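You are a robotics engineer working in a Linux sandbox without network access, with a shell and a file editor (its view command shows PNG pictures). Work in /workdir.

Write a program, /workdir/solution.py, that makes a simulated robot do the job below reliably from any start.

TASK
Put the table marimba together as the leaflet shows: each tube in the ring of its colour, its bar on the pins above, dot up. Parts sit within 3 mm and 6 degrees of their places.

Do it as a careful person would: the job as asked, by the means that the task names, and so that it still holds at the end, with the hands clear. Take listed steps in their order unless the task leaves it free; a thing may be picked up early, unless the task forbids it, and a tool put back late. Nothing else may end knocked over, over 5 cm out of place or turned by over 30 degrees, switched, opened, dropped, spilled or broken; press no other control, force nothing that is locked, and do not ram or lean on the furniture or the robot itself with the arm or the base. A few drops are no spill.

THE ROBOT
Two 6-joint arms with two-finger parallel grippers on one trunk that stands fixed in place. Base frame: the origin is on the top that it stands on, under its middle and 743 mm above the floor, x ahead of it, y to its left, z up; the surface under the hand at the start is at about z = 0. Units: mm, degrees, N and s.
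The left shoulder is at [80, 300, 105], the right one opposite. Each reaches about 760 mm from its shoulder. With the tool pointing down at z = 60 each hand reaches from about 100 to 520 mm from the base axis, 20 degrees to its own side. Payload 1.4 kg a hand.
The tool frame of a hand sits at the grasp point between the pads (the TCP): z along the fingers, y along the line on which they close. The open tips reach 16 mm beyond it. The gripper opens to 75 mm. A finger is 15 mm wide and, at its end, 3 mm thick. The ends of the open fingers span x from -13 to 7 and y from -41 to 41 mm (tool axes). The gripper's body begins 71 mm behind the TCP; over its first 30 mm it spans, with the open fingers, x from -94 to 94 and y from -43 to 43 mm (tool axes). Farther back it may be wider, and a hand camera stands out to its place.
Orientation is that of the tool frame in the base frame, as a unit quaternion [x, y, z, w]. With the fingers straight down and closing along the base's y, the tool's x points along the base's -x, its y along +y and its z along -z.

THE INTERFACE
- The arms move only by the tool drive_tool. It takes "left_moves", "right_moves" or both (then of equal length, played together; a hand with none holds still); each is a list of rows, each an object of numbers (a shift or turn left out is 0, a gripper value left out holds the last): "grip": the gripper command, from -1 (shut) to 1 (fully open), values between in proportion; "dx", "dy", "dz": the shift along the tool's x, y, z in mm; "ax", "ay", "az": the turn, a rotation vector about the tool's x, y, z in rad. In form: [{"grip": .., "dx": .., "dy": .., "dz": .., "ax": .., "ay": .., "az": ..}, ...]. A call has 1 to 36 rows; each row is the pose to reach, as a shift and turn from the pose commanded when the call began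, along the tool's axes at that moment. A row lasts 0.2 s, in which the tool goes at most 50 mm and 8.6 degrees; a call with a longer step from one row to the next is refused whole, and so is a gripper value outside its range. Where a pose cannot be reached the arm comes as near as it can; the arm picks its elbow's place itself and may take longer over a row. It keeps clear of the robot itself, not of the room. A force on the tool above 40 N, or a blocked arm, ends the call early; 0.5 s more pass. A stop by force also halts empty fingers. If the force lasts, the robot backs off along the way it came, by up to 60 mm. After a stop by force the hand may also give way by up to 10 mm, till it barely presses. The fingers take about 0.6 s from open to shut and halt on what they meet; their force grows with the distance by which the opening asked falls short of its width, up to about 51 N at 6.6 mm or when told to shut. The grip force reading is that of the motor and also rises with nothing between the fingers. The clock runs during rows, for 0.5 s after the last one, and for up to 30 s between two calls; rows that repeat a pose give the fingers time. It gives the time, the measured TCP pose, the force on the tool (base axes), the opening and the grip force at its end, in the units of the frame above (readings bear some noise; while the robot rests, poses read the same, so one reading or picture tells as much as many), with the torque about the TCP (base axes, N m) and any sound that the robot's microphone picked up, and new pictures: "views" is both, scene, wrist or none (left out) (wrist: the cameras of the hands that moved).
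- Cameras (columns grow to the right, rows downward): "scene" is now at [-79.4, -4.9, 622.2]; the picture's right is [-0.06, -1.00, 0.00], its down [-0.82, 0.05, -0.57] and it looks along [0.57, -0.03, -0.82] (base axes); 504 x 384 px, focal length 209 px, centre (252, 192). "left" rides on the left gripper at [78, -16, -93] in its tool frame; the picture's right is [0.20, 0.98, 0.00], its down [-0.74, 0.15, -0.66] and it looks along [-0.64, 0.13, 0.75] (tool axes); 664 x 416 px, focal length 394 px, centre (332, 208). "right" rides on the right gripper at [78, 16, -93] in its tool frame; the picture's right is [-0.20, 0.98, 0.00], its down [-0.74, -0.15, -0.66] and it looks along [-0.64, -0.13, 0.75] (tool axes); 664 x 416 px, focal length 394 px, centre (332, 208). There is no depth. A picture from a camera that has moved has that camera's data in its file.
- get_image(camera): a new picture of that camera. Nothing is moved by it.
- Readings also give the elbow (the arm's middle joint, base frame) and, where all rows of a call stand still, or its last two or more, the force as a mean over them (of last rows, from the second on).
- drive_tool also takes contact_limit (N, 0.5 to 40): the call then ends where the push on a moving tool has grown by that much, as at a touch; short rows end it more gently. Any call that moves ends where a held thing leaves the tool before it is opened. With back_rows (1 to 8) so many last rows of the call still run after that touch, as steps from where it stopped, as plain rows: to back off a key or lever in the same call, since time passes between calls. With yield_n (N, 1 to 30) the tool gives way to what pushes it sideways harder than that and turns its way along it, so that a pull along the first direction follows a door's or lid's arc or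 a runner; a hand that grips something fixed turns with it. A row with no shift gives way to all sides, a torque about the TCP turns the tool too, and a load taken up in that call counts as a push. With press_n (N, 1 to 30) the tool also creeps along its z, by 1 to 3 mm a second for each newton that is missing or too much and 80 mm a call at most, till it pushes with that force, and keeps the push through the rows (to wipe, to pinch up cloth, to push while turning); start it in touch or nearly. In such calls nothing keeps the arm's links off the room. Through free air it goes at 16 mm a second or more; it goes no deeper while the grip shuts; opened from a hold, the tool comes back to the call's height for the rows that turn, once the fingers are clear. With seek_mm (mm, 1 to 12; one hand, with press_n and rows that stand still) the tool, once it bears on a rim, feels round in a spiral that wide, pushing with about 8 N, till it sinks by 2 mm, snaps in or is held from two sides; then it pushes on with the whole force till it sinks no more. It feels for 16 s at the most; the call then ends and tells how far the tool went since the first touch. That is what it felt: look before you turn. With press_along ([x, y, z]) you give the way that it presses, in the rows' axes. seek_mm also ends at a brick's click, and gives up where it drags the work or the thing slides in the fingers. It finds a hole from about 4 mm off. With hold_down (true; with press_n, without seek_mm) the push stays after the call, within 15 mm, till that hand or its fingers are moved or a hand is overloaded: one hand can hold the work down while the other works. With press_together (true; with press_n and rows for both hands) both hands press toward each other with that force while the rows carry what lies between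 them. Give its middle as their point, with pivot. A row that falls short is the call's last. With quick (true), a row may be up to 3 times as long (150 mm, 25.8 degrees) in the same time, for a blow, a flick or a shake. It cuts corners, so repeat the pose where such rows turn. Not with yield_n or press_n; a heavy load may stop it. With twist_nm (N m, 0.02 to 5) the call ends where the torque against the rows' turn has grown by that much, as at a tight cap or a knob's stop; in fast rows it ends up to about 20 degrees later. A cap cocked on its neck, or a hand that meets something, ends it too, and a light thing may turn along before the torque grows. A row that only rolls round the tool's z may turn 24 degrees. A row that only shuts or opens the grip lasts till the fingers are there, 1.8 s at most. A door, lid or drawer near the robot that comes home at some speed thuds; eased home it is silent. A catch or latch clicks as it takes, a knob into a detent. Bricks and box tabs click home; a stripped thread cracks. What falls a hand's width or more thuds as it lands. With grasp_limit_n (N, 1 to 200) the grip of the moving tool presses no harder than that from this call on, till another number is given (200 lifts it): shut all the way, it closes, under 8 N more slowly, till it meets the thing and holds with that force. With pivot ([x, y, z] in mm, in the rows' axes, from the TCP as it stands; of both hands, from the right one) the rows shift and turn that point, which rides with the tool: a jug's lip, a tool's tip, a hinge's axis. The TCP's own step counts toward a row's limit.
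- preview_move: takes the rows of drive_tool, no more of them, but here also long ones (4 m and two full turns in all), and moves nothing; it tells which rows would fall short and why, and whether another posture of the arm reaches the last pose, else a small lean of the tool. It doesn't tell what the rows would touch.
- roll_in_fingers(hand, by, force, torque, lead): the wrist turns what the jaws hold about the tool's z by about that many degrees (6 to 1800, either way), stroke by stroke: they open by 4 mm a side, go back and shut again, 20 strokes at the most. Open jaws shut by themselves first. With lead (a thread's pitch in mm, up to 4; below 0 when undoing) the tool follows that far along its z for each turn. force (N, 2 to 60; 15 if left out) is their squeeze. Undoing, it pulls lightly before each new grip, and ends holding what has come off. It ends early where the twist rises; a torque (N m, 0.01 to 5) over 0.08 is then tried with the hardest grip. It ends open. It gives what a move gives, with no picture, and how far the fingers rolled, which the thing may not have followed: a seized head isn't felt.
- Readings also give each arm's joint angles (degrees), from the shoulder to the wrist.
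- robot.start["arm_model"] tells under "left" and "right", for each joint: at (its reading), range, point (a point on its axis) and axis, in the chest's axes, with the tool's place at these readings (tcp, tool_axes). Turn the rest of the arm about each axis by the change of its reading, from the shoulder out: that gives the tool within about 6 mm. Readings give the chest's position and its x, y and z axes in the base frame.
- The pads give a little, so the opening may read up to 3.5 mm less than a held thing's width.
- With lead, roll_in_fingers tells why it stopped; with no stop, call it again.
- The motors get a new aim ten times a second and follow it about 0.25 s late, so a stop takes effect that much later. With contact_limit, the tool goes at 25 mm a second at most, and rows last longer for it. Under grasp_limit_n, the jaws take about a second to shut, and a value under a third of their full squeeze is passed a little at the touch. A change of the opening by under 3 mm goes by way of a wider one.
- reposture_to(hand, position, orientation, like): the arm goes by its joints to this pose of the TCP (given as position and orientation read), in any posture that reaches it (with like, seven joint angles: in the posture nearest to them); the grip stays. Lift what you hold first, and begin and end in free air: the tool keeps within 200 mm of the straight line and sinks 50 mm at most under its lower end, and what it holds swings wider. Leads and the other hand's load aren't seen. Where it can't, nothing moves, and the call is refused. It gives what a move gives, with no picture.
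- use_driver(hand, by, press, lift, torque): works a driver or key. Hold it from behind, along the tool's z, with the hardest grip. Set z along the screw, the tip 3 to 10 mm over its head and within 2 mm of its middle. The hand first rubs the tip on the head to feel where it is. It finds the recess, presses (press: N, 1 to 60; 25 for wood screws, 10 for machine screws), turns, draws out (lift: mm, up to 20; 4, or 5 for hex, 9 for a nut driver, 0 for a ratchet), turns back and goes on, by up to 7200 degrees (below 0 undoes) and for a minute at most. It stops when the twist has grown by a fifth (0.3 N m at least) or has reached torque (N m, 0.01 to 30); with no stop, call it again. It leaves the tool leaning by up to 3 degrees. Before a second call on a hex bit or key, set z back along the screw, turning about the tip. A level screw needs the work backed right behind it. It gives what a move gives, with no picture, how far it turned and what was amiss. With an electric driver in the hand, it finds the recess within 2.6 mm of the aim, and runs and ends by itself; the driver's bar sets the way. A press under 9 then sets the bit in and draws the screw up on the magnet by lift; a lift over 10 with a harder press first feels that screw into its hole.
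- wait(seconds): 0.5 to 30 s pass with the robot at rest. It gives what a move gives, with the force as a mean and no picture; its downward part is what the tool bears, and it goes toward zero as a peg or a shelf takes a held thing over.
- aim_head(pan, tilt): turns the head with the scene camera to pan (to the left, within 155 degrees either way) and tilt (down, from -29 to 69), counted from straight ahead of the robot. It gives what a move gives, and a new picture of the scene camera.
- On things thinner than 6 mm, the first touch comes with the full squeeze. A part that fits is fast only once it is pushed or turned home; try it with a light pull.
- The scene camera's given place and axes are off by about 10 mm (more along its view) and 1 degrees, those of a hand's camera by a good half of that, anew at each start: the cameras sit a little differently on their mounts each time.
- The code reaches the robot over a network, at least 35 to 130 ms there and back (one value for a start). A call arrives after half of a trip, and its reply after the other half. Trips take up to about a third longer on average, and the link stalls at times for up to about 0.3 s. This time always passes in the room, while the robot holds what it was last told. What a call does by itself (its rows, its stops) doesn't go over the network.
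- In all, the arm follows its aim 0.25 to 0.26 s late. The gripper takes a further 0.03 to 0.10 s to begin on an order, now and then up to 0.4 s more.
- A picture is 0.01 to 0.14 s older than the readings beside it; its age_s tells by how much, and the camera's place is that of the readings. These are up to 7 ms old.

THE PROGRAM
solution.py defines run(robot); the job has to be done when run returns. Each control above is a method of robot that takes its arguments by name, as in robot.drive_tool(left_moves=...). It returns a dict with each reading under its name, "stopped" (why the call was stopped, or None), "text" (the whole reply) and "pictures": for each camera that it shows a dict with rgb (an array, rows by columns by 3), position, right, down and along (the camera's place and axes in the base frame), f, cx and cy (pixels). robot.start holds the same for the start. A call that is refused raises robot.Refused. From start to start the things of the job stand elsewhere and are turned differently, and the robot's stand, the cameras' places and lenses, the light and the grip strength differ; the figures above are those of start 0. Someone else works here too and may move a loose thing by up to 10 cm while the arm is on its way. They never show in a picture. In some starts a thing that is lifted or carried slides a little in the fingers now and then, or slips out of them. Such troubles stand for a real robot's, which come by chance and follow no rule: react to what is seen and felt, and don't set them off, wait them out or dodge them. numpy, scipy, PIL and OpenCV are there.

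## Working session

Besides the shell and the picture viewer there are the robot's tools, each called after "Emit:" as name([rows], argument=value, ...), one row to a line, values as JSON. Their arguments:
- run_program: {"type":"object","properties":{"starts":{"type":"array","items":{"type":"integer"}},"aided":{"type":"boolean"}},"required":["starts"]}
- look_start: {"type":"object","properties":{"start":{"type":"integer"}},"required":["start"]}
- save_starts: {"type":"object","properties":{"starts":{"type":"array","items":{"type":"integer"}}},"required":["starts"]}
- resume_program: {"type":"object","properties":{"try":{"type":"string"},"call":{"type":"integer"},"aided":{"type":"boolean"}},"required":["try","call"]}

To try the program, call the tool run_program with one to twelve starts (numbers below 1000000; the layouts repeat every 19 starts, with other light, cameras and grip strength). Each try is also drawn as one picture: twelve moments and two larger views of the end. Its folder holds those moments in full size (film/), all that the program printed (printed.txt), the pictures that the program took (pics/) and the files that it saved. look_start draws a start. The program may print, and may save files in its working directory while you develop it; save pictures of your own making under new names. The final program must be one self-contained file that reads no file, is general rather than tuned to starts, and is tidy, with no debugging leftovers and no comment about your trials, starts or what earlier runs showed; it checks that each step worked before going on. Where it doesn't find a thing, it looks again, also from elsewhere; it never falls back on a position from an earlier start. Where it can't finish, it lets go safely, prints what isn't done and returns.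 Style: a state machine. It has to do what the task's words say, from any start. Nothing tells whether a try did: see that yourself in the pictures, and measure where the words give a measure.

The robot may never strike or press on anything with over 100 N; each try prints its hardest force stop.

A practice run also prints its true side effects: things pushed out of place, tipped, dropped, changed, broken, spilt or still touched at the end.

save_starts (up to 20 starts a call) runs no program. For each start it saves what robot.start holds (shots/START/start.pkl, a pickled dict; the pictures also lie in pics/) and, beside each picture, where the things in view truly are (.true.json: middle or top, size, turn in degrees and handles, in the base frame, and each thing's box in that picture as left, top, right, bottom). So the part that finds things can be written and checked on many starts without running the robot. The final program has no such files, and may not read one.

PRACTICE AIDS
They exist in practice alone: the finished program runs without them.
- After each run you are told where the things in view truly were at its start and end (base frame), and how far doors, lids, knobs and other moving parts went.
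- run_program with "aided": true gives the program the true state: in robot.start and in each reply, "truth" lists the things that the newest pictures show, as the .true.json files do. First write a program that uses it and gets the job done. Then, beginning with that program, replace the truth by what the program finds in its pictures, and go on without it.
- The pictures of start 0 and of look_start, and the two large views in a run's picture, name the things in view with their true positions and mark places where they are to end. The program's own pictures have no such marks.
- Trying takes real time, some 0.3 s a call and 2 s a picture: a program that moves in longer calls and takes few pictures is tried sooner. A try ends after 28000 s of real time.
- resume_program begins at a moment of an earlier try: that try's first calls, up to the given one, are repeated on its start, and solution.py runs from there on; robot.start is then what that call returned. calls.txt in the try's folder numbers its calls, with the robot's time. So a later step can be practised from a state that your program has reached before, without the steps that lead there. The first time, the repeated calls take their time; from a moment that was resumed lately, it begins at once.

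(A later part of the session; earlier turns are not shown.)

```bash
cd /workdir && cat src/37*.py src/40*.py src/45*.py src/47*.py
```

```text
class Table:
    """What the scene camera shows of the table top, as maps on a grid."""

    STEP = 10.0
    GRID = np.stack(np.meshgrid(np.arange(-300, 1050, STEP), np.arange(-1000, 1000, STEP), 0, indexing="ij"), -1)[:, :, 0]

    def __init__(self):
        self.seen, self.bare, self.pale, self.wooden = np.zeros((4,) + self.GRID.shape[:2], bool)

    def read(self, picture, camera):
        colours = cv2.GaussianBlur(tints(picture.rgb), (0, 0), 0.6)
        Q = apply(inverse(camera), self.GRID)
        uv = picture.project(Q).astype(np.float32)
        seen = picture.open_at(uv) & (Q[..., 2] > 100)
        colours = cv2.remap(colours, uv, None, cv2.INTER_LINEAR)[seen]
        blue, bright = colours[:, 1] - colours[:, 0], colours[:, 2]
        usual = np.median(np.r_[blue[blue > 0.12], 0.35])
        self.seen |= seen
        self.bare[seen] = (blue > 0.3 * usual) & (colours[:, 1] > 0.02) & (bright > 3.9)
        self.pale[seen] = (blue < 0.3 * usual) & (blue > -0.45) & (bright > 4.4)
        self.wooden[seen] = blue < -0.25

    def at(self, values, points):
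        index = np.round((points[..., :2] - self.GRID[0, 0, :2]) / self.STEP).astype(int)
        index = np.clip(index, 0, np.array(values.shape) - 1)
        return values[index[..., 0], index[..., 1]]

    def room(self, blocked):
        """Each cell's distance from the nearest blocked patch; single cells don't count."""
        patches = cv2.morphologyEx(blocked.astype(np.uint8), cv2.MORPH_OPEN, np.ones((2, 2), np.uint8))
        return cv2.distanceTransform(1 - patches, cv2.DIST_L2, 5) * self.STEP

    def within(self, points):
        """The cells inside the convex hull of the points."""
        index = np.round((points[:, 1::-1] - self.GRID[0, 0, 1::-1]) / self.STEP).astype(np.int32)
        return cv2.fillConvexPoly(np.zeros(self.seen.shape, np.uint8), cv2.convexHull(index), 1) > 0

    def border(self, yaws, depths, length):
        """The stretch where bare table gives way to something pale: its pose (x into that) and seen length."""
        across, best = np.arange(-1100, 1101, self.STEP), (None, 0.0)
        grid = np.stack(np.meshgrid(depths, across, 0, indexing="ij"), -1)[:, :, 0]
        for yaw in yaws:
            bare, pale = ([self.at(values, apply(turned(Z, yaw), grid + side * d * X)) for d in (7, 25)]
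                          for values, side in ((self.bare, -1), (self.pale, 1)))
            behind = self.at(self.bare, apply(turned(Z, yaw), grid + 25 * X))
            step = (0.5 * (bare[0] & pale[0]) + 0.5 * (bare[1] & pale[1]) - behind).astype(np.float32)
            sums = cv2.blur(step, (int(length / self.STEP), 1), borderType=cv2.BORDER_CONSTANT) * length
            i = np.unravel_index(sums.argmax(), sums.shape)
            if sums[i] > best[1]:
                ties = across[sums[i[0]] > sums[i] - 12]
                best = (turned(Z, yaw) @ pose((depths[i[0]], ties.mean(), 0)), sums[i], np.ptp(ties))
        return best

    def fences(self):
        """Solids for the wall and for the leaflet that leans before it, or None if they don't show."""
        wall, length, *_ = self.border(np.arange(-90, 91, 3.0), np.arange(300, 1050, self.STEP), 1400)
        if length < 300:
            return None
        depth = -inverse(wall)[0, 3]
        leaflet, length, *doubt = self.border(yaw_of(wall) + np.arange(-20, 21, 2.0),
                                              np.arange(depth - 400, depth - 180, self.STEP), LEAFLET_WIDTH)
        if length < 80:
            return None
        half = (LEAFLET_WIDTH + doubt[0]) / 2 + 10
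        return (moved(wall, [box((-10, -3000, 0), (500, 3000, 1500))])
                + moved(leaflet @ turned(Y, 20), [box((-8, -half, -10), (130, half, 300))]))


# ---------------------------------------------------------------- the arms

JOINTS = [0, 1, 3, 4, 5, 6]


class Chain:
    """An arm's kinematics. A posture is six joint angles; the methods take one or many."""

    def __init__(self, start, side):
        model = start["arm_model"][side]
        chest = np.array(start["chest position"])
        at, points = np.array(model["at"])[JOINTS], np.array(model["point"])[JOINTS] + chest
        tool = pose(model["tcp"] + chest, np.array(model["tool_axes"]).T)
        wrist = points[5] + tool[:3, 2] * ((points[4] - points[5]) @ tool[:3, 2])
        forearm = points[3] - points[2]
        self.sign = 1 if side == "left" else -1
        self.low, self.high = np.array(model["range"])[JOINTS].T
        self.foot = np.array([points[0, 0], points[0, 1], points[1, 2]])
        self.shoulder = np.linalg.norm((points[1] - points[0])[:2])
        self.lengths = np.linalg.norm([points[2] - points[1], forearm, wrist - points[3]], axis=1)
        self.bend = at[1] + at[2] - angle_between(forearm, Z)
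        self.tip = -apply(inverse(tool), wrist)
        self.axes = np.array([-self.sign * Z, Y, Y, Y, -self.sign * X, -self.sign * Z])

    def links(self, q):
        """The poses of the six links, each with its origin on its joint, and of the tool."""
        angles = np.asarray(q, float) + [0, 0, -self.bend, self.bend, -90, 0]
        shifts = [self.foot, self.shoulder * X, *(length * Z for length in self.lengths), 0 * Z]
        T, result = np.eye(4), []
        for j in range(6):
            T = T @ pose(shifts[j], turn(self.axes[j], angles[..., j]))
            result.append(T)
        return result + [T @ pose(self.tip)]

    def tool(self, q):
        return self.links(q)[6]

    def jacobian(self, q):
        """The tool's twist in base axes for a degree of each joint."""
        columns = [adjoint(T)[:, 3:] @ axis for T, axis in zip(self.links(q), self.axes)]
        return np.radians(np.array(columns).T)

    def solve(self, T):
        """The posture for a tool pose, elbow up; not a number where the arm is too short."""
        upper, fore, short = self.lengths
        wrist = apply(T, -self.tip) - self.foot
        heading = np.arctan2(wrist[..., 1], wrist[..., 0])
        R = turn(Z, -np.degrees(heading)) @ T[..., :3, :3]
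        pitch = np.arctan2(R[..., 0, 2], R[..., 2, 2]) % (2 * np.pi)
        lean = np.degrees(np.arcsin(np.clip(R[..., 1, 2], -1, 1)))
        R = turn(X, lean) @ turn(Y, -np.degrees(pitch)) @ R
        out = np.hypot(wrist[..., 0], wrist[..., 1]) - self.shoulder - short * np.sin(pitch)
        up = wrist[..., 2] - short * np.cos(pitch)
        cosine = (out ** 2 + up ** 2 - upper ** 2 - fore ** 2) / (2 * upper * fore)
        fold = np.arccos(np.where(np.abs(cosine) <= 1, cosine, np.nan))
        lift = np.degrees(np.arctan2(out, up) - np.arctan2(fore * np.sin(fold), upper + fore * np.cos(fold)))
        elbow = np.degrees(fold) + self.bend
        return np.stack([-self.sign * np.degrees(heading), lift, elbow, np.degrees(pitch) - lift - elbow,
                         90 + self.sign * lean, -self.sign * yaw_of(R)], axis=-1)

    def margin(self, q):
        """Degrees to the nearest joint limit, the stretched elbow counted as one."""
        room = np.minimum(q - self.low, self.high - q).min(axis=-1)
        return np.nan_to_num(np.minimum(room, (q[..., 2] - self.bend - 8) / 2), nan=-90.0)

    def posture(self, reply, side):
        """The joint readings, made finer with the tool's position, which has more digits."""
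        q = np.array(reply[side + "_joint angles"], float)[JOINTS]
        place = self.tool(q)[:3, 3]
        J = self.jacobian(q)
        J = J[:3] - skew(place) @ J[3:]
        return q + J.T @ np.linalg.solve(J @ J.T + 25 * np.eye(3), reply[side + "_position"] - place)


class Belief:
    """A Kalman filter over the errors of the arms and cameras and the poses of the things."""

    def __init__(self):
        self.members, self.covariance = [], np.zeros((0, 0))

    def enrol(self, member, covariance):
        member.slot = slice(len(self.covariance), len(self.covariance) + len(covariance))
        self.members.append(member)
        self.covariance = block_diag(self.covariance, covariance)

    def fade(self, slot, keep, added):
        self.covariance[slot] *= keep
        self.covariance[:, slot] *= keep
        self.covariance[slot, slot] += added

    def derivative(self, body):
        """How the body's pose, as a twist in base axes, depends on the unknowns."""
        H = np.zeros((6, len(self.covariance)))
        while body is not None:
            H[:, body.slot] = body.sensitivity()
            body = body.parent
        return H

    def expect(self, camera, thing):
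        """The thing's pose in the camera, its derivative and its covariance."""
        to_camera = inverse(camera.place())
        T = to_camera @ thing.place()
        H = adjoint(to_camera) @ (self.derivative(thing) - self.derivative(camera))
        return T, H, H @ self.covariance @ H.T + carried(T, spread(0.2, 0.08))

    def learn(self, camera, thing, fit):
        """Takes in a fit that was made with the expected pose and covariance as its prior."""
        T, H, S = self.expect(camera, thing)
        gain = self.covariance @ H.T @ np.linalg.inv(S)
        change = gain @ to_twist(fit.pose @ inverse(T))
        self.covariance -= gain @ (S - np.linalg.inv(np.linalg.inv(S) + fit.information)) @ gain.T
        self.covariance = (self.covariance + self.covariance.T) / 2
        for member in self.members:
            member.correct(change[member.slot])


class Body:
    """Something with an uncertain pose on its parent: an arm, another body or, for None, the table."""

    def __init__(self, belief, parent=None, local=np.eye(4), covariance=np.zeros((6, 6))):
        self.belief, self.parent, self.local = belief, parent, local
        belief.enrol(self, covariance)

    def place(self):
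        return self.local if self.parent is None else self.parent.place() @ self.local

    def sensitivity(self):
        return adjoint(self.place())

    def correct(self, change):
        self.local = self.local @ from_twist(change)

    def put(self, parent, local, covariance):
        self.parent, self.local = parent, local
        self.belief.fade(self.slot, 0.0, covariance)

    def doubt(self, covariance):
        self.belief.fade(self.slot, 1.0, covariance)


# ---------------------------------------------------------------- the things of the job

def standing(shift, degrees):
    """The covariance of a thing that rests on the table."""
    return spread((shift, shift, 0.3), (0.05, 0.05, degrees))


def pinch(point, pitch, spot):
    """The tool, tipped about its closing line, with the spot between its pads at the point."""
    return pose(point) @ turned(Y, 180 - pitch) @ pose(-np.array(spot))


def tip_height(tool):
    """The height of the fingertips' lowest corner."""
    return apply(tool, [(7, 0, 16), (-5, 0, 16), (-17, 0, 2)])[..., 2].min(axis=-1)


class Thing(Body):
    """A rigid thing with its solids and its edges. found tells whether its pose is known."""

    found = False

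    def obstacles(self):
        return moved(self.place(), self.solids) if self.found else []

    def slack(self):
        """The covariance of a push that the thing may have had."""
        return standing(10, 5)

    def shows_its_colour(self, picture, T):
        return True


class Frame(Thing):
    name, solids = "frame", FRAME_SOLIDS + PINS

    def __init__(self, belief):
        super().__init__(belief)
        self.seated = []

    def edges(self, eye):
        """Its own edges and, counting less, those of the parts in it."""
        models = [frame_edges(eye)]
        for part in self.seated:
            model = placed(part.local, part.edges(apply(inverse(part.local), eye)))
            models.append(model._replace(length=0.3 * model.length))
        return joined(models)


class Part(Thing):
    """A tube or a bar.

    grasps are tool poses in its axes, spins the turns that leave it as it is, and slants the ways
    in which the closing fingers may stand askew. seat is its pose in the frame; it enters the seat
    at the height entry over that, and the points keys lead the way.
    """

    width = 2 * BAR_HALF

    def __init__(self, belief, index):
        super().__init__(belief)
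        self.index, self.name = index, f"{COLOURS[index]} {type(self).__name__.lower()}"

    def on_table(self, x, y, yaw=0.0):
        return flat_pose(x, y, self.height, yaw)

    def in_seat(self):
        """Whether the part, riding on the frame, is well within what the task allows."""
        off = inverse(self.seat) @ self.local
        return np.linalg.norm(off[:3, 3]) < 2.8 and angle_between(off[:3, 2], Z) < 4.5

    def slack(self):
        return standing(10, 8) if self.parent is None else spread(5, 5)

    def shows_its_colour(self, picture, T):
        return paint_at(picture, T, self.swatch(inverse(T)[:3, 3])) in (self.index, None)


class Tube(Part):
    spins, slants, slant_costs = turned(Z, np.arange(0, 360, 10.0)), np.eye(4)[None], np.zeros(1)
    swatch = staticmethod(collar_swatch)

    def __init__(self, belief, index):
        super().__init__(belief, index)
        self.height = TUBE_LENGTHS[index]
        self.seat = pose((seat_x(index), 0, SHELF_Z + COLLAR_HEIGHT))
        self.entry, self.keys = self.height - COLLAR_HEIGHT, np.array([-self.height * Z])
        self.solids = [cylinder(0, 0, -COLLAR_HEIGHT, 0, COLLAR_RADIUS), cylinder(0, 0, -self.height, 0, TUBE_RADIUS)]
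        self.balls = np.array([[0, 0, -z, TUBE_RADIUS] for z in np.linspace(8, self.height - TUBE_RADIUS, 5)])
        pitches = np.arange(-20, 66, 5.0)
        self.grasps = np.array([pinch(-COLLAR_HEIGHT / 2 * Z, p, (-2, 0, 5)) for p in pitches])
        self.grasp_costs = (pitches / 18) ** 2

    def edges(self, eye):
        return tube_edges(eye, self.index)

    def release(self, grasps):
        """How high over its seat the part is let go, so that the fingertips stay off the frame."""
        return np.maximum(0, 2.5 - COLLAR_HEIGHT - tip_height(grasps))


class Bar(Part):
    spins = turned(Z, np.array([0.0, 180.0]))
    slants = np.array([pose(abs(lean) / 3 * Z, turn(Z, yaw) @ turn(X, lean)) for yaw in (0, -12, 12) for lean in (0, -6, 6)])
    slant_costs = np.add.outer((0, 3, 3), (0, 2, 2)).ravel()

    def __init__(self, belief, index):
        super().__init__(belief, index)
        self.height, half = BAR_THICK, BAR_LENGTHS[index] / 2
        self.seat = flat_pose(seat_x(index), 0, RAIL_Z + BAR_THICK, 90)
        self.entry = PIN_Z - RAIL_Z
        self.keys = np.array([(side * NODE * 2 * half, 0, -BAR_THICK) for side in (1, -1)])
        self.solids = [box((-half, -BAR_HALF, -BAR_THICK), (half, BAR_HALF, 0))]
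        self.balls = np.array([[x, y, -7.5, 7.5] for x in np.linspace(7 - half, half - 7, 7) for y in (-11, 11)])
        ways = np.array(list(itertools.product(np.arange(-25, 41, 5.0), np.arange(-60, 61, 12.0))))
        self.grasps = np.array([pinch((along, 0, 2.5 - BAR_THICK - tip_height(pinch(0 * Z, p, 0 * Z))), p, 0 * Z)
                                for p, along in ways])
        self.grasp_costs = (ways[:, 0] / 20) ** 2 + ((ways[:, 1] + 4) / 20) ** 2

    def edges(self, eye):
        return bar_edges(eye, self.index)

    def swatch(self, eye):
        return DOT_SWATCH

    def release(self, grasps):
        return np.zeros(np.shape(grasps)[:-2])
```

```bash
cd /workdir && cat src/50*.py src/55*.py src/60*.py
```

```text
class Trouble(Exception):
    """A step that did not work out."""


def miss(T, goal, points):
    return np.linalg.norm((apply(T, points) - apply(goal, points)) * (1, 1, 0.5), axis=-1).max()


class Arm:
    """Drives one arm by joint postures and keeps what is known about its errors."""

    MOUNT_AXES = np.array([[0.2026, -0.7384, -0.6432], [0.9792, 0.1529, 0.1329], [0.0, -0.6568, 0.7540]])
    MOUNT_SPREAD = spread((3.6, 3.6, 6.3), 0.3)
    PARKED = np.array([-25.0, -30.0, 95.0, 75.0, 90.0, 0.0])
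    OFFSETS, SAG, PLAY = np.array([1.0, 1.0, 1.0, 2.5, 2.5, 3.5]), np.array([0, 0.4, 0.5, 0.5, 0.3, 0]), 0.13

    def __init__(self, robot, side, belief):
        self.robot, self.side, self.belief = robot, side, belief
        self.chain = Chain(robot.start, side)
        self.parent = Body(belief, covariance=carried(pose(self.chain.foot), spread((7, 7, 2), (0.5, 0.5, 0.01))))
        self.errors = np.zeros((3, 6))
        belief.enrol(self, np.diag(np.r_[self.OFFSETS, self.SAG, np.full(6, self.PLAY)] ** 2))
        s = self.chain.sign
        axes = Rotation.from_matrix(self.MOUNT_AXES * np.outer((1, s, 1), (s, 1, 1))).as_matrix()
        self.camera = Body(belief, self, pose((77.5, -16 * s, -93), axes), self.MOUNT_SPREAD)
        self.q = self.chain.posture(robot.start, side)
        self.aim, self.load = self.q.copy(), None
        self.read(robot.start)

    def levers(self, q):
        """The arm of the hand's weight about each joint, in units of 400 mm."""
        links = self.chain.links(q)
        centre = apply(links[6], (-20, 0, -100))
        return np.stack([(np.cross(Z, centre - T[..., :3, 3]) * (T[..., :3, :3] @ axis)).sum(axis=-1) / 400
                         for T, axis in zip(links, self.chain.axes)], axis=-1)

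    def true_angles(self, q):
        return q + self.errors[0] + self.errors[1] * self.levers(q) + self.errors[2]

    def tool(self, q):
        """Where the tool truly is when the joints read q."""
        return self.parent.local @ self.chain.tool(self.true_angles(q))

    def solve(self, T):
        """The joint readings at which the tool truly is at T."""
        angles = self.chain.solve(inverse(self.parent.local) @ T)
        return 2 * angles - self.true_angles(angles - self.errors[0]) - self.errors[0]

    def place(self):
        return self.tool(self.q)

    def sensitivity(self):
        J = adjoint(self.parent.local) @ self.chain.jacobian(self.true_angles(self.q))
        return np.hstack([J, J * self.levers(self.q), J])

    def correct(self, change):
        self.errors += change.reshape(3, 6)

    def travel_to(self, q):
        """The gears' play is forgotten as the joints move on."""
        keep = np.exp(-np.linalg.norm(q - self.q) / 30 - 0.02)
        self.errors[2] *= keep
        self.belief.fade(slice(self.slot.stop - 6, self.slot.stop), keep, (1 - keep ** 2) * self.PLAY ** 2 * np.eye(6))
        self.q = q

    def read(self, reply):
        self.travel_to(self.chain.posture(reply, self.side))
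        self.opening = reply[self.side + "_gripper_width"]
        self.force = np.array(reply[self.side + "_contact_force"])
        self.shot = reply["pictures"].get(self.side)

    def friction(self, q):
        """Degrees by which each joint stops short of its aim."""
        return np.array([0.23, 0.1, 0.25, 0.35, 0.33, 0.38]) + np.abs(self.levers(q)) * [0, 0.5, 0.25, 0.3, 0, 0]

    def paced(self, postures, pace):
        """Rows' postures along a path, easing in and out."""
        path = densified(postures, 2.0)
        tools = self.chain.tool(path)
        steps = inverse(tools[:-1]) @ tools[1:]
        effort = np.max([np.linalg.norm(steps[:, :3, 3], axis=1) / 33,
                         np.degrees(Rotation.from_matrix(steps[:, :3, :3]).magnitude()) / 5.6,
                         np.abs(np.diff(path, axis=0)).max(axis=1) / 6], axis=0) / pace
        done = np.r_[0, np.cumsum(effort + 1e-9)]
        n = int(np.ceil(done[-1])) + 2
        speeds = np.minimum(np.minimum(np.arange(1, n + 1), np.arange(n, 0, -1)) / 2.5, 1)
        speeds = np.r_[speeds[:n // 2], np.ones(int(np.ceil(max(done[-1] - speeds.sum(), 0)))), speeds[n // 2:]]
        marks = np.cumsum(speeds) / speeds.sum() * done[-1]
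        return np.stack([np.interp(marks, done, path[:, j]) for j in range(6)], axis=1)

    def drive(self, postures, opening=None, look=False, pace=1.0, touching=False):
        """Moves through the postures, leading each joint by its friction."""
        lead = np.clip(self.aim - self.q, -self.friction(self.q), self.friction(self.q))
        start = self.aim - lead
        goals = self.paced([start, *postures], pace)
        aims = []
        for goal, step, friction in zip(goals, np.diff(np.vstack([start, goals]), axis=0), self.friction(goals)):
            lead = np.clip(lead + step * friction / 0.12, -friction, friction)
            aims.append(goal + lead)
        aims.append(aims[-1])
        for k in range(0, len(aims), 36):
            self.send(aims[k:k + 36], opening, look and k + 36 >= len(aims))
        if not touching:
            self.aim = self.aim + (0.9 if np.abs(self.q - start).max() > 8 else 0.6) * (self.q - goals[-1])

    def send(self, aims, opening=None, look=False):
        """One call of the robot, whose rows count from the pose last commanded."""
        rows = []
        for step in inverse(self.chain.tool(self.aim)) @ self.chain.tool(np.array(aims)):
            values = np.r_[step[:3, 3], Rotation.from_matrix(step[:3, :3]).as_rotvec()]
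            rows.append(dict(zip(("dx", "dy", "dz", "ax", "ay", "az"), values.tolist())))
            if opening is not None:
                rows[-1]["grip"] = float(np.clip(opening / 37.5 - 1, -1, 1))
        reply = self.robot.drive_tool(**{self.side + "_moves": rows}, views="wrist" if look else "none")
        self.read(reply)
        self.aim = self.q.copy() if reply["stopped"] else np.array(aims[-1])
        if reply["stopped"]:
            raise Trouble(f"the {self.side} arm was stopped: {reply['stopped']}")

    def line_to(self, T, **options):
        """Moves the tool straight to a pose."""
        start = self.place()
        twist = to_twist(inverse(start) @ T)
        postures = self.solve(np.array([start @ from_twist(twist * t) for t in (0.25, 0.5, 0.75, 1.0)]))
        if self.chain.margin(postures[-1]) < -1.5 or np.isnan(postures).any():
            raise Trouble("a pose is out of reach")
        self.drive(np.clip(postures, self.chain.low + 0.5, self.chain.high - 0.5), **options)

    def settle(self, T, points, tolerance, tries=4):
        """Moves to a pose, and again until the points (tool axes) are there; heights count half."""
        for _ in range(tries):
            self.line_to(T)
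            if miss(self.place(), T, points) < tolerance:
                break

    def set_opening(self, opening, look=False):
        self.send([self.aim] * 5, opening, look)

    def picture(self):
        """What the hand's camera shows now, blind where the fingers are."""
        if self.shot is None:
            self.shot = self.robot.get_image(camera=self.side)["pictures"][self.side]
        picture = Picture(self.shot)
        return picture.but(picture.covered(inverse(self.camera.local), hand_hulls(self.opening)))

    def outlook(self):
        """A picture that is blind wherever the hand and its load are in the way."""
        picture = Picture(self.robot.start["pictures"][self.side])
        held = moved(self.load.local, self.load.solids) if self.load else []
        hulls = hand_hulls(self.opening if self.load else 75) + [corners(solid) for solid in held]
        return picture.but(picture.covered(inverse(self.camera.local), hulls, 14))

    def fit_fingers(self, picture):
        """Learns how the camera sits on the hand from the outline of the open fingers."""
        T, _, covariance = self.belief.expect(self.camera, self)
        model = finger_edges(self.opening)
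        picture.blind[:] = 0
        brightness = np.linalg.norm(picture.lab - FINGER_GREY * LAB_WEIGHTS, axis=2)
        first = picture.but(lab=2 * np.clip(brightness, 6, 18)[..., None] * X).search(model, T, 2 * covariance, 300)
        fit = picture.refine(lambda eye: model._replace(step=0 * model.step), first, T, covariance)
        if fit.quality > 0.8:
            self.belief.learn(self.camera, self, fit)
        return fit.quality > 0.8


# ---------------------------------------------------------------- planning

PICK_OPENING, RELEASE_OPENING, BOARD_OPENING, STAND_OFF, HOVER, DRAG_STEP = 58.0, 46.0, 32.0, 70.0, 5.0, 20.0
HANDLE = (END_IN + END_OUT) / 2
FOOTPRINT = np.array([(x, y, 12) for x in np.linspace(-END_OUT, END_OUT, 12) for y in np.linspace(-END_HALF, END_HALF, 7)])
LANDMARKS = np.array([(seat_x(i), side * rail_y(seat_x(i)), RAIL_Z) for i in range(5) for side in (-1, 0, 1)])
MAST = [cylinder(0, 0, 0, 60, 56)] + moved(turned(Y, -9), [cylinder(0, 0, 0, 700, 28)])


def arm_foot(arm):
    x, y, _ = arm.chain.foot
    return [cylinder(x, y, 0, 150, 45), box((x - 38, y - 102, 0), (x + 38, y + 102, 14))]


def arm_solids(arm, q=None):
    """Coarse solids around a whole arm, as it stands or in another posture."""
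    centres, radii = arm_balls(arm, arm.q if q is None else q, 75.0)
    large = np.r_[np.flatnonzero(radii > 21), 0, len(FINGER_BALLS), len(FINGER_BALLS) - 1, 2 * len(FINGER_BALLS) - 1]
    sizes = np.maximum(radii[large] + 10, 35)
    return arm_foot(arm) + [cylinder(x, y, z - r, z + r, r) for (x, y, z), r in zip(centres[large], sizes)]


def arm_balls(arm, q, opening, load=None):
    """Centres and radii of the balls that cover the arm and what it holds; those of the hand come first."""
    links = [arm.parent.local @ T for T in arm.chain.links(arm.true_angles(q))]
    finger = FINGER_BALLS + [0, opening / 2, 0, 0]
    hand = [finger, finger * [1, -1, 1, 1], HAND_BALLS * [1, arm.chain.sign, 1, 1]]
    if load is not None:
        hand.append(np.c_[apply(load.local, load.balls[:, :3]), load.balls[:, 3]])
    groups = [(links[6], np.vstack(hand))] + [(links[j], LINK_BALLS[j]) for j in (3, 2, 1)]
    return (np.concatenate([apply(T, balls[:, :3]) for T, balls in groups], axis=-2),
            np.concatenate([balls[:, 3] for _, balls in groups]))


def room_for(arm, q, obstacles, opening, load=None):
    """For each posture, the gaps to the nearest obstacle and to the table."""
    centres, radii = arm_balls(arm, q, opening, load)
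    gaps = (clearance(centres, obstacles, 90.0) - radii).min(axis=-1)
    hand, sizes = centres[..., :-6, :], radii[:-6]
    own = clearance(hand, arm_foot(arm), 90.0) - sizes
    upper_arm = np.linalg.norm(hand[..., None, :] - centres[..., None, -3:-1, :], axis=-1) - sizes[:, None] - 45
    gaps = np.minimum(gaps, np.minimum(own.min(axis=-1), upper_arm.min(axis=(-1, -2))))
    return gaps, (hand[..., 2] - sizes).min(axis=-1)


def stretch_costs(arm, tools, obstacles, opening, least_gap=2.0):
    """How awkward each sequence of tool poses (along the first axis) is; infinite where it can't be done."""
    q = arm.solve(tools)
    margin = arm.chain.margin(q).min(axis=0)
    costs = np.where(margin > 2.0, 4 * np.clip(1 - margin / 10, 0, 1) ** 2, np.inf)
    possible = np.isfinite(costs)
    if obstacles is not None and possible.any():
        gap, height = (v.min(axis=0) for v in room_for(arm, q[:, possible], obstacles, opening))
        crowding = 4 * np.clip(1 - gap / 25, 0, 1) ** 2 + ((q[0, possible, 4] - 90) / 50) ** 2
        costs[possible] += np.where((gap > least_gap) & (height > 0), crowding, np.inf)
    return costs


def travel_cost(a, b):
    return np.linalg.norm((a - b) * (1, 1, 1, 0.6, 0.4, 0.3), axis=-1)


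def find_path(arm, goal, obstacles, rng):
    """Postures that lead to the goal well above the table and clear of everything, or None."""
    ends, load = np.array([arm.q, goal]), arm.load
    end_gaps, end_heights = room_for(arm, ends, obstacles, arm.opening, load)
    paths = [ends]
    for _ in range(250):
        size = rng.uniform(0.1, 1)
        rise = size * rng.uniform((0, -40, -30, -20, 0, 0), (0, 0, 20, 10, 0, 0), (2, 6))
        detour = rng.normal(0, 1, 6) * (10, 15, 15, 15, 20, 20) * size * (rng.random() < 0.5)
        via = np.clip(ends + rise, arm.chain.low + 3, arm.chain.high - 3)
        middle = np.clip(via.mean(axis=0) + detour, arm.chain.low + 3, arm.chain.high - 3)
        paths.append(np.array([ends[0], via[0], middle, via[1], ends[1]]))
    paths.sort(key=lambda path: travel_cost(path[1:], path[:-1]).sum())
    for wanted, slope, floor in ((30, 0.2, 125), (15, 0.05, 40)):
        for path in paths:
            q = densified(path, 2.5)
            if arm.chain.margin(q).min() < min(2.0, arm.chain.margin(ends).min()) - 0.1:
                continue
            tips = arm.tool(q)[:, :3, 3]
            away = np.linalg.norm(tips[:, None] - tips[[0, -1]], axis=2)
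            gaps, heights = room_for(arm, q, obstacles, arm.opening, load)
            if (np.all(gaps > np.minimum(wanted, (end_gaps - 3 + slope * away).min(axis=1)))
                    and np.all(heights > np.minimum(floor, (end_heights - 3 + 2 * slope * away).min(axis=1)))):
                return path[1:]
    return None


def raised(arm, tool, key, rise):
    """The posture with the tool higher; tipped outward about a point (tool axes) if the wrist needs that."""
    point = apply(tool, key) + rise * Z
    axis = unit(np.cross(point - arm.chain.foot, Z))
    q = arm.solve(pose(point) @ turned(axis, np.arange(0, 40, 2.0)) @ pose(rise * Z - point) @ tool)
    possible = arm.chain.margin(q) > 1.5
    if not possible.any():
        raise Trouble("a pose is out of reach")
    return q[possible.argmax()]


def sharpness(cameras, picture, points):
    """From 0 to 1, how well a hand's camera at each pose shows each point."""
    Q = apply(inverse(cameras), points)
    rays = cameras[..., None, :3, 3] - points
    distance = np.linalg.norm(rays, axis=-1)
    return (picture.open_at(picture.project(Q), 25) * (Q[..., 2] > 60) * np.clip((720 - distance) / 480, 0, 1)
            * np.clip((rays[..., 2] / distance - 0.42) / 0.3, 0, 1))


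def trail(start, end, heading, steps):
    """The frame's poses while one end board is led along a straight line and the other trails."""
    poses = [start]
    for _ in range(steps):
        handle = apply(poses[-1], end * HANDLE * X) + DRAG_STEP * turn(Z, heading)[:, 0]
        axis = end * unit(handle - apply(poses[-1], -end * HANDLE * X))
        poses.append(flat_pose(*(handle - end * HANDLE * axis), np.degrees(np.arctan2(axis[1], axis[0]))))
    return np.array(poses)


# ---------------------------------------------------------------- keeping track of everything

View = namedtuple("View", "camera picture")


class Workplace:
    """The arms, the things and the table, as far as the pictures have shown them."""

    def __init__(self, robot):
        self.robot, self.belief = robot, Belief()
        self.arms = [Arm(robot, side, self.belief) for side in ("left", "right")]
        self.head = Body(self.belief)
        self.scene_camera = Body(self.belief, self.head, covariance=spread((8, 8, 14), 1.1))
        self.frame = Frame(self.belief)
        self.parts = [kind(self.belief, i) for kind in (Tube, Bar) for i in range(5)]
        self.things = [self.frame] + self.parts
        self.table, self.fences, self.scenes = Table(), None, []
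        self.footholds = [(0, 0, 0)] + [arm.chain.foot for arm in self.arms]

    def other(self, arm):
        return self.arms[arm is self.arms[0]]

    def loose(self):
        """The parts that are not yet in the frame, in the leaflet's order."""
        return [part for part in self.parts if part not in self.frame.seated]

    def solids(self, *but):
        return [solid for thing in self.things if thing not in but for solid in thing.obstacles()]

    def obstacles(self, arm, *but):
        """All that the arm has to keep clear of, with the other arm taken as parked."""
        other = self.other(arm)
        return MAST + self.fences + arm_solids(other, other.PARKED) + self.solids(arm.load, *but)

    def hand_view(self, arm):
        picture = arm.picture()
        return View(arm.camera, picture.but(self.mask(arm.camera, picture, MAST + arm_solids(self.other(arm)))))

    def scene_view(self, pan, tilt):
        picture = Picture(self.robot.aim_head(pan=pan, tilt=tilt)["pictures"]["scene"])
        self.head.local = picture.told
        robot = MAST + [solid for arm in self.arms for solid in arm_solids(arm)]
        self.scenes.append(picture.but(self.mask(self.scene_camera, picture, robot)))
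        return View(self.scene_camera, self.scenes[-1])

    @staticmethod
    def mask(camera, picture, solids, border=0):
        return picture.covered(inverse(camera.place()), [corners(solid) for solid in solids], border)

    def map_table(self):
        """Draws the table from the newest scene pictures, leaving out what is known to stand on it."""
        self.table = Table()
        for picture in self.scenes:
            self.head.local = picture.told
            blind = self.mask(self.scene_camera, picture, self.solids(), 4)
            self.table.read(picture.but(blind), self.scene_camera.place())

    def shape(self, thing):
        """The thing's edges that nothing else hides, as a function of the eye."""
        others = moved(inverse(thing.place()), self.solids(thing))

        def visible(eye):
            model = thing.edges(eye)
            return chosen(model, ~hidden(eye, model.points + 2 * unit(eye - model.points), others, 0.5))
        return visible

    def track(self, view, thing, least=GOOD_FIT):
        """Fits the thing where it is expected or close by. True if it is there, None if it is out of view."""
        camera, picture = view
        T, _, covariance = self.belief.expect(camera, thing)
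        shape = self.shape(thing)
        uv, _, weight, _ = picture.trace(shape(inverse(T)[:3, 3]), T)
        if weight[picture.open_at(uv)].sum() < ENOUGH_EDGES:
            return None
        fit = picture.find(shape, T, covariance)
        change = to_twist(fit.pose @ inverse(T))
        strained = change @ np.linalg.solve(covariance, change) > 25
        if strained or fit.quality < 0.88:
            loose = picture.find(shape, T, covariance + carried(T, thing.slack()))
            if loose.quality > least and loose.support > (0.95 if strained else 1.12) * fit.support:
                thing.doubt(thing.slack())
                fit = loose
        if fit.quality < least or fit.support < ENOUGH_EDGES / 2 or not thing.shows_its_colour(picture, fit.pose):
            return False
        self.belief.learn(camera, thing, fit)
        return True

    def confirm(self, view, thing, guess, least=SURE_FIT):
        """Takes a guess at a lost thing for its pose if its edges are there."""
        thing.put(None, guess, standing(25, 6))
        T, _, covariance = self.belief.expect(view.camera, thing)
        fit = view.picture.refine(self.shape(thing), T, T, covariance, (9, 7, 5, 3, 2, 2))
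        if fit.quality > least and fit.support > ENOUGH_EDGES and thing.shows_its_colour(view.picture, fit.pose):
            self.belief.learn(view.camera, thing, fit)
            thing.found = True
            self.footholds.append(thing.place()[:3, 3])
        return thing.found

    def find_frame(self, view, least=GOOD_FIT):
        covered = [part.index for part in self.frame.seated if isinstance(part, Bar)]
        self.frame.found = False
        return any(self.confirm(view, self.frame, guess, least)
                   for guess in spot_frame(view.picture, view.camera.place(), covered))

    def find_parts(self, view):
        """Looks for the lost parts wherever the picture shows no known thing."""
        camera, picture = view
        known = self.solids()
        for spot, kind in ((spot_tubes, Tube), (spot_bars, Bar)):
            lost = {part.index: part for part in self.parts if isinstance(part, kind) and not part.found}
            guesses = spot(picture.but(self.mask(camera, picture, known)), camera.place()) if lost else ()
            for index, guess in guesses:
                if index in lost and not lost[index].found:
                    self.confirm(view, lost[index], guess)

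    def scan(self, view):
        """Checks all that the picture shows, and looks in it for what is missing."""
        if self.track(view, self.frame) is False and not self.find_frame(view):
            raise Trouble("the frame is not where it was")
        for part in self.loose():
            if part.found and part.parent is None and self.well_seen(view, part):
                part.found = self.track(view, part) is not False
        self.find_parts(view)

    def well_seen(self, view, part):
        eye, points = view.camera.place()[:3, 3], part.place()[None, :3, 3]
        return (sharpness(view.camera.place(), view.picture, points)[0] > 0.3
                and not hidden(eye, points, self.solids(part), 10)[0])
```

```bash
cd /workdir && cat src/65*.py
```

```text
# An errand takes a part with the tool at approach (the part's axes) to a spot on the table or, for None, its seat.
Errand = namedtuple("Errand", "cost part arm grasp approach spot")
# A drag leads the frame through poses with the tool at grasp (the frame's axes).
Drag = namedtuple("Drag", "cost arm grasp poses")
NO_ERRAND, NO_DRAG = Errand(np.inf, *[None] * 5), Drag(np.inf, *[None] * 3)


def cheapest(options):
    return min(options, key=lambda option: option.cost)


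class Planner:
    """Chooses arms, grasps, spots and viewpoints. Costs tell how awkward they are."""

    def __init__(self, work):
        self.work, self.rng = work, np.random.default_rng(0)

    def picking(self, arm, part, place, *ignored, slanted=True):
        """For each grasp: the cost of taking the part from a place, and the tool's best pose in the part's axes."""
        n = len(part.slants) if slanted else 1
        centres = pose(part.grasps[:, :3, 3])
        tools = part.spins[:, None, None] @ centres @ part.slants[:n, None] @ inverse(centres) @ part.grasps
        at = place @ tools
        stretch = np.array([at, at @ pose(-STAND_OFF * Z), pose(30 * Z) @ at])
        costs = stretch_costs(arm, stretch, self.work.obstacles(arm, part, *ignored), PICK_OPENING)
        costs = (costs + part.slant_costs[:n, None]).reshape(-1, len(part.grasps))
        return costs.min(axis=0), tools.reshape(costs.shape + (4, 4))[costs.argmin(axis=0), range(len(part.grasps))]

    def seating(self, arm, part, grasps, frame, rough=False):
        """For each grasp: the cost of seating the part, and its best spin."""
        at = frame @ part.seat @ part.spins[:, None] @ grasps
        stretch = np.array([pose((part.entry + HOVER) * Z) @ at, pose(part.release(grasps)[:, None] * Z) @ at])
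        obstacles = None
        if not rough:
            earlier = self.work.parts[:self.work.parts.index(part)]
            inside = [solid for other in earlier for solid in moved(other.seat, other.solids)] + Frame.solids
            obstacles = self.work.obstacles(arm, self.work.frame, part, *earlier) + moved(frame, inside)
        costs = stretch_costs(arm, stretch, obstacles, RELEASE_OPENING, -1.0)
        if not rough:
            lens = arm.outlook()
            Q = apply(inverse(stretch[0] @ arm.camera.local) @ frame, LANDMARKS)
            costs += 4 * np.exp(-(lens.open_at(lens.project(Q)) & (Q[..., 2] > 30)).sum(axis=-1) / 3)
        return costs.min(axis=0), part.spins[costs.argmin(axis=0)]

    def seat_costs(self, part, frame, rough=False):
        return np.array([self.seating(arm, part, part.grasps, frame, rough)[0] for arm in self.work.arms]) + part.grasp_costs

    def direct(self, part):
        """The errand that takes the part straight to its seat."""
        seats, options = self.seat_costs(part, self.work.frame.place()), [NO_ERRAND]
        for arm, seat in zip(self.work.arms, seats):
            costs, approaches = self.picking(arm, part, part.place())
            g = (costs + seat).argmin()
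            options.append(Errand(costs[g] + seat[g], part, arm, part.grasps[g], approaches[g], None))
        return cheapest(options)

    def free_spots(self, part, avoid):
        """Poses for the part on bare table, and how crowded each is."""
        work, table = self.work, self.work.table
        room = table.room(table.seen & ~table.bare) * table.within(np.array(work.footholds))
        x, y, _ = self.rng.permutation(table.GRID[table.bare & (room > 35)])[:1500].T
        spots = part.on_table(x, y, self.rng.uniform(0, 180, len(x)))
        points = apply(spots, part.balls[:, :3])
        obstacles = MAST + work.fences + work.solids(part) + avoid + [s for arm in work.arms for s in arm_foot(arm)]
        gaps = (clearance(points, obstacles, 110.0) - part.balls[:, 3]).min(axis=1)
        free = (gaps > 30) & (table.at(room, points).min(axis=1) > 30)
        return spots[free], 3 * np.clip(1 - gaps[free] / 90, 0, 1)

    def relay(self, part, frame, avoid):
        """The errand that takes the part to a spot from which it can be seated in the frame at that pose."""
        arms, best = self.work.arms, NO_ERRAND
        picks = [self.picking(arm, part, part.place()) for arm in arms]
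        first = np.array([costs for costs, _ in picks]) + part.grasp_costs / 2
        seats = self.seat_costs(part, frame)
        for n, (spot, crowding) in enumerate(zip(*self.free_spots(part, avoid))):
            if n > (40 if best.cost < 30 else 160) or np.isinf(first.min()):
                break
            there = np.array([self.picking(arm, part, spot, slanted=False)[0] for arm in arms])
            a, g = np.unravel_index((first + there).argmin(), first.shape)
            onward = min((there + seats).min(), 40 + np.minimum((there + part.grasp_costs).min(axis=1), 15).sum())
            cost = first[a, g] + there[a, g] + onward + crowding
            best = cheapest([best, Errand(cost, part, arms[a], part.grasps[g], picks[a][1][g], spot)])
        return best

    def make_room(self, part):
        """The errand that takes away a neighbour which keeps both hands from the part."""
        for other in sorted(self.work.loose(), key=lambda p: np.linalg.norm(p.place()[:2, 3] - part.place()[:2, 3]))[1:4]:
            if any(np.isfinite(self.picking(arm, part, part.place(), other)[0].min()) for arm in self.work.arms):
                return self.relay(other, self.work.frame.place(), [cylinder(*part.place()[:2, 3], 0, 100, 120)])
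        return NO_ERRAND

    def setting_down(self, arm, spot):
        """The pose on the table for what the arm holds: the spot if that can be reached, else a free one."""
        part = arm.load
        spots, crowding = self.free_spots(part, [])
        if spot is not None:
            spots, crowding = np.r_[[spot], spots], np.r_[-20, crowding]
        places = spots[:60, None] @ part.spins
        at = places @ inverse(part.local)
        stretch = np.array([at, at @ pose(-40 * Z), pose(30 * Z) @ at])
        costs = stretch_costs(arm, stretch, self.work.obstacles(arm), PICK_OPENING) + crowding[:60, None]
        if not np.isfinite(costs).any():
            raise Trouble(f"there is no place to put the {part.name} down")
        return places[np.unravel_index(costs.argmin(), costs.shape)]

    def reach_cost(self, frame):
        """How awkward the worst of the seats that are left would be with the frame at that pose."""
        loose = self.work.loose()
        bars = [part for part in loose if isinstance(part, Bar)]
        return max(self.seat_costs(part, frame, rough=True).min() for part in {loose[0], *bars[::2], loose[-1]})

    def swept(self, poses):
        return [solid for T in poses for solid in moved(T, [box((-END_OUT, -END_HALF, 0), (END_OUT, END_HALF, PIN_Z))])]

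    def in_the_way(self, poses):
        """The parts that the frame would meet."""
        first, later = self.swept(poses[:1]), self.swept(poses[1:])
        gaps = {part: [(clearance(apply(part.place(), part.balls[:, :3]), solids) - part.balls[:, 3]).min()
                       for solids in (first, later)] for part in self.work.loose()}
        return [part for part, (now, then) in gaps.items() if then < min(20, now - 3)]

    def drag(self):
        """The least pull at an end board that brings every seat within easy reach."""
        work, table, start = self.work, self.work.table, self.work.frame.place()
        room = table.room(table.seen & ~table.bare)
        fixed = MAST + work.fences + [solid for arm in work.arms for solid in arm_foot(arm)]
        best = NO_DRAG
        for end, swerve in itertools.product((1, -1), range(-105, 106, 15)):
            poses = trail(start, end, yaw_of(start) + 90 * (1 - end) + swerve, 15)
            points = apply(poses, FOOTPRINT)
            gaps = np.minimum(clearance(points, fixed), table.at(room, points)).min(axis=1)
            grasps = np.array([flat_pose(end * HANDLE, 0, 0, side) @ pinch(0 * Z, pitch, 0 * Z)
                               for side in (90, -90) for pitch in range(-20, 41, 10)])
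            grasps = pose((SHELF_Z + 2.5 - tip_height(grasps))[:, None] * Z) @ grasps
            for n in range(2, len(poses)):
                stretch = np.r_[poses[:n + 1, None] @ grasps, poses[[0, n], None] @ grasps @ pose(-35 * Z)]
                obstacles = [work.obstacles(arm, work.frame, *work.frame.seated) for arm in work.arms]
                holds = np.array([stretch_costs(arm, stretch, solids, BOARD_OPENING) for arm, solids in zip(work.arms, obstacles)])
                cost = holds.min() / 2 + n / 4 + abs(swerve) / 90 + 1.5 * len(self.in_the_way(poses[:n + 1]))
                if gaps[n] < min(22, gaps[0] - 6) or cost >= best.cost:
                    break
                a, g = np.unravel_index(holds.argmin(), holds.shape)
                best = cheapest([best, Drag(cost + 2 * self.reach_cost(poses[n]), work.arms[a], grasps[g], poses[:n + 1])])
        return best

    def lookouts(self, arm, points, weights, then=None, roll=(-110, 110), height=135.0):
        """Safe postures from which the hand's camera sees much of the points, best first: (gain, posture)."""
        q = self.rng.uniform((-80, -45, 25, 10, 35, roll[0]), (130, 55, 140, 85, 145, roll[1]), (5000, 6))
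        if then is not None:
            q[2000:] = then + self.rng.normal(size=(3000, 6)) * (12, 18, 18, 20, 20, 30)
        q = q[(arm.chain.margin(q) > 3) & (np.abs(arm.chain.tool(q)[:, 2, 3] - height - 130) < 130)]
        cameras = arm.tool(q) @ arm.camera.local
        seen = sharpness(cameras, arm.outlook(), points)
        detours = travel_cost(arm.q, q) / 1000 + (0 if then is None else travel_cost(q, then) / 120)
        order = np.argsort(-(seen @ weights) * np.exp(-detours))[:400]
        obstacles = self.work.obstacles(arm)
        gaps, heights = room_for(arm, q[order], obstacles, arm.opening, arm.load)
        order = order[(gaps > 40) & (heights > height)][:30]
        screens = MAST + moved(self.work.frame.place(), FRAME_SOLIDS) + arm_foot(arm)
        gains = [(seen[i] * ~hidden(cameras[i, :3, 3], points, screens)) @ weights * np.exp(-detours[i]) for i in order]
        return sorted(zip(gains, q[order]), key=lambda option: -option[0])
```

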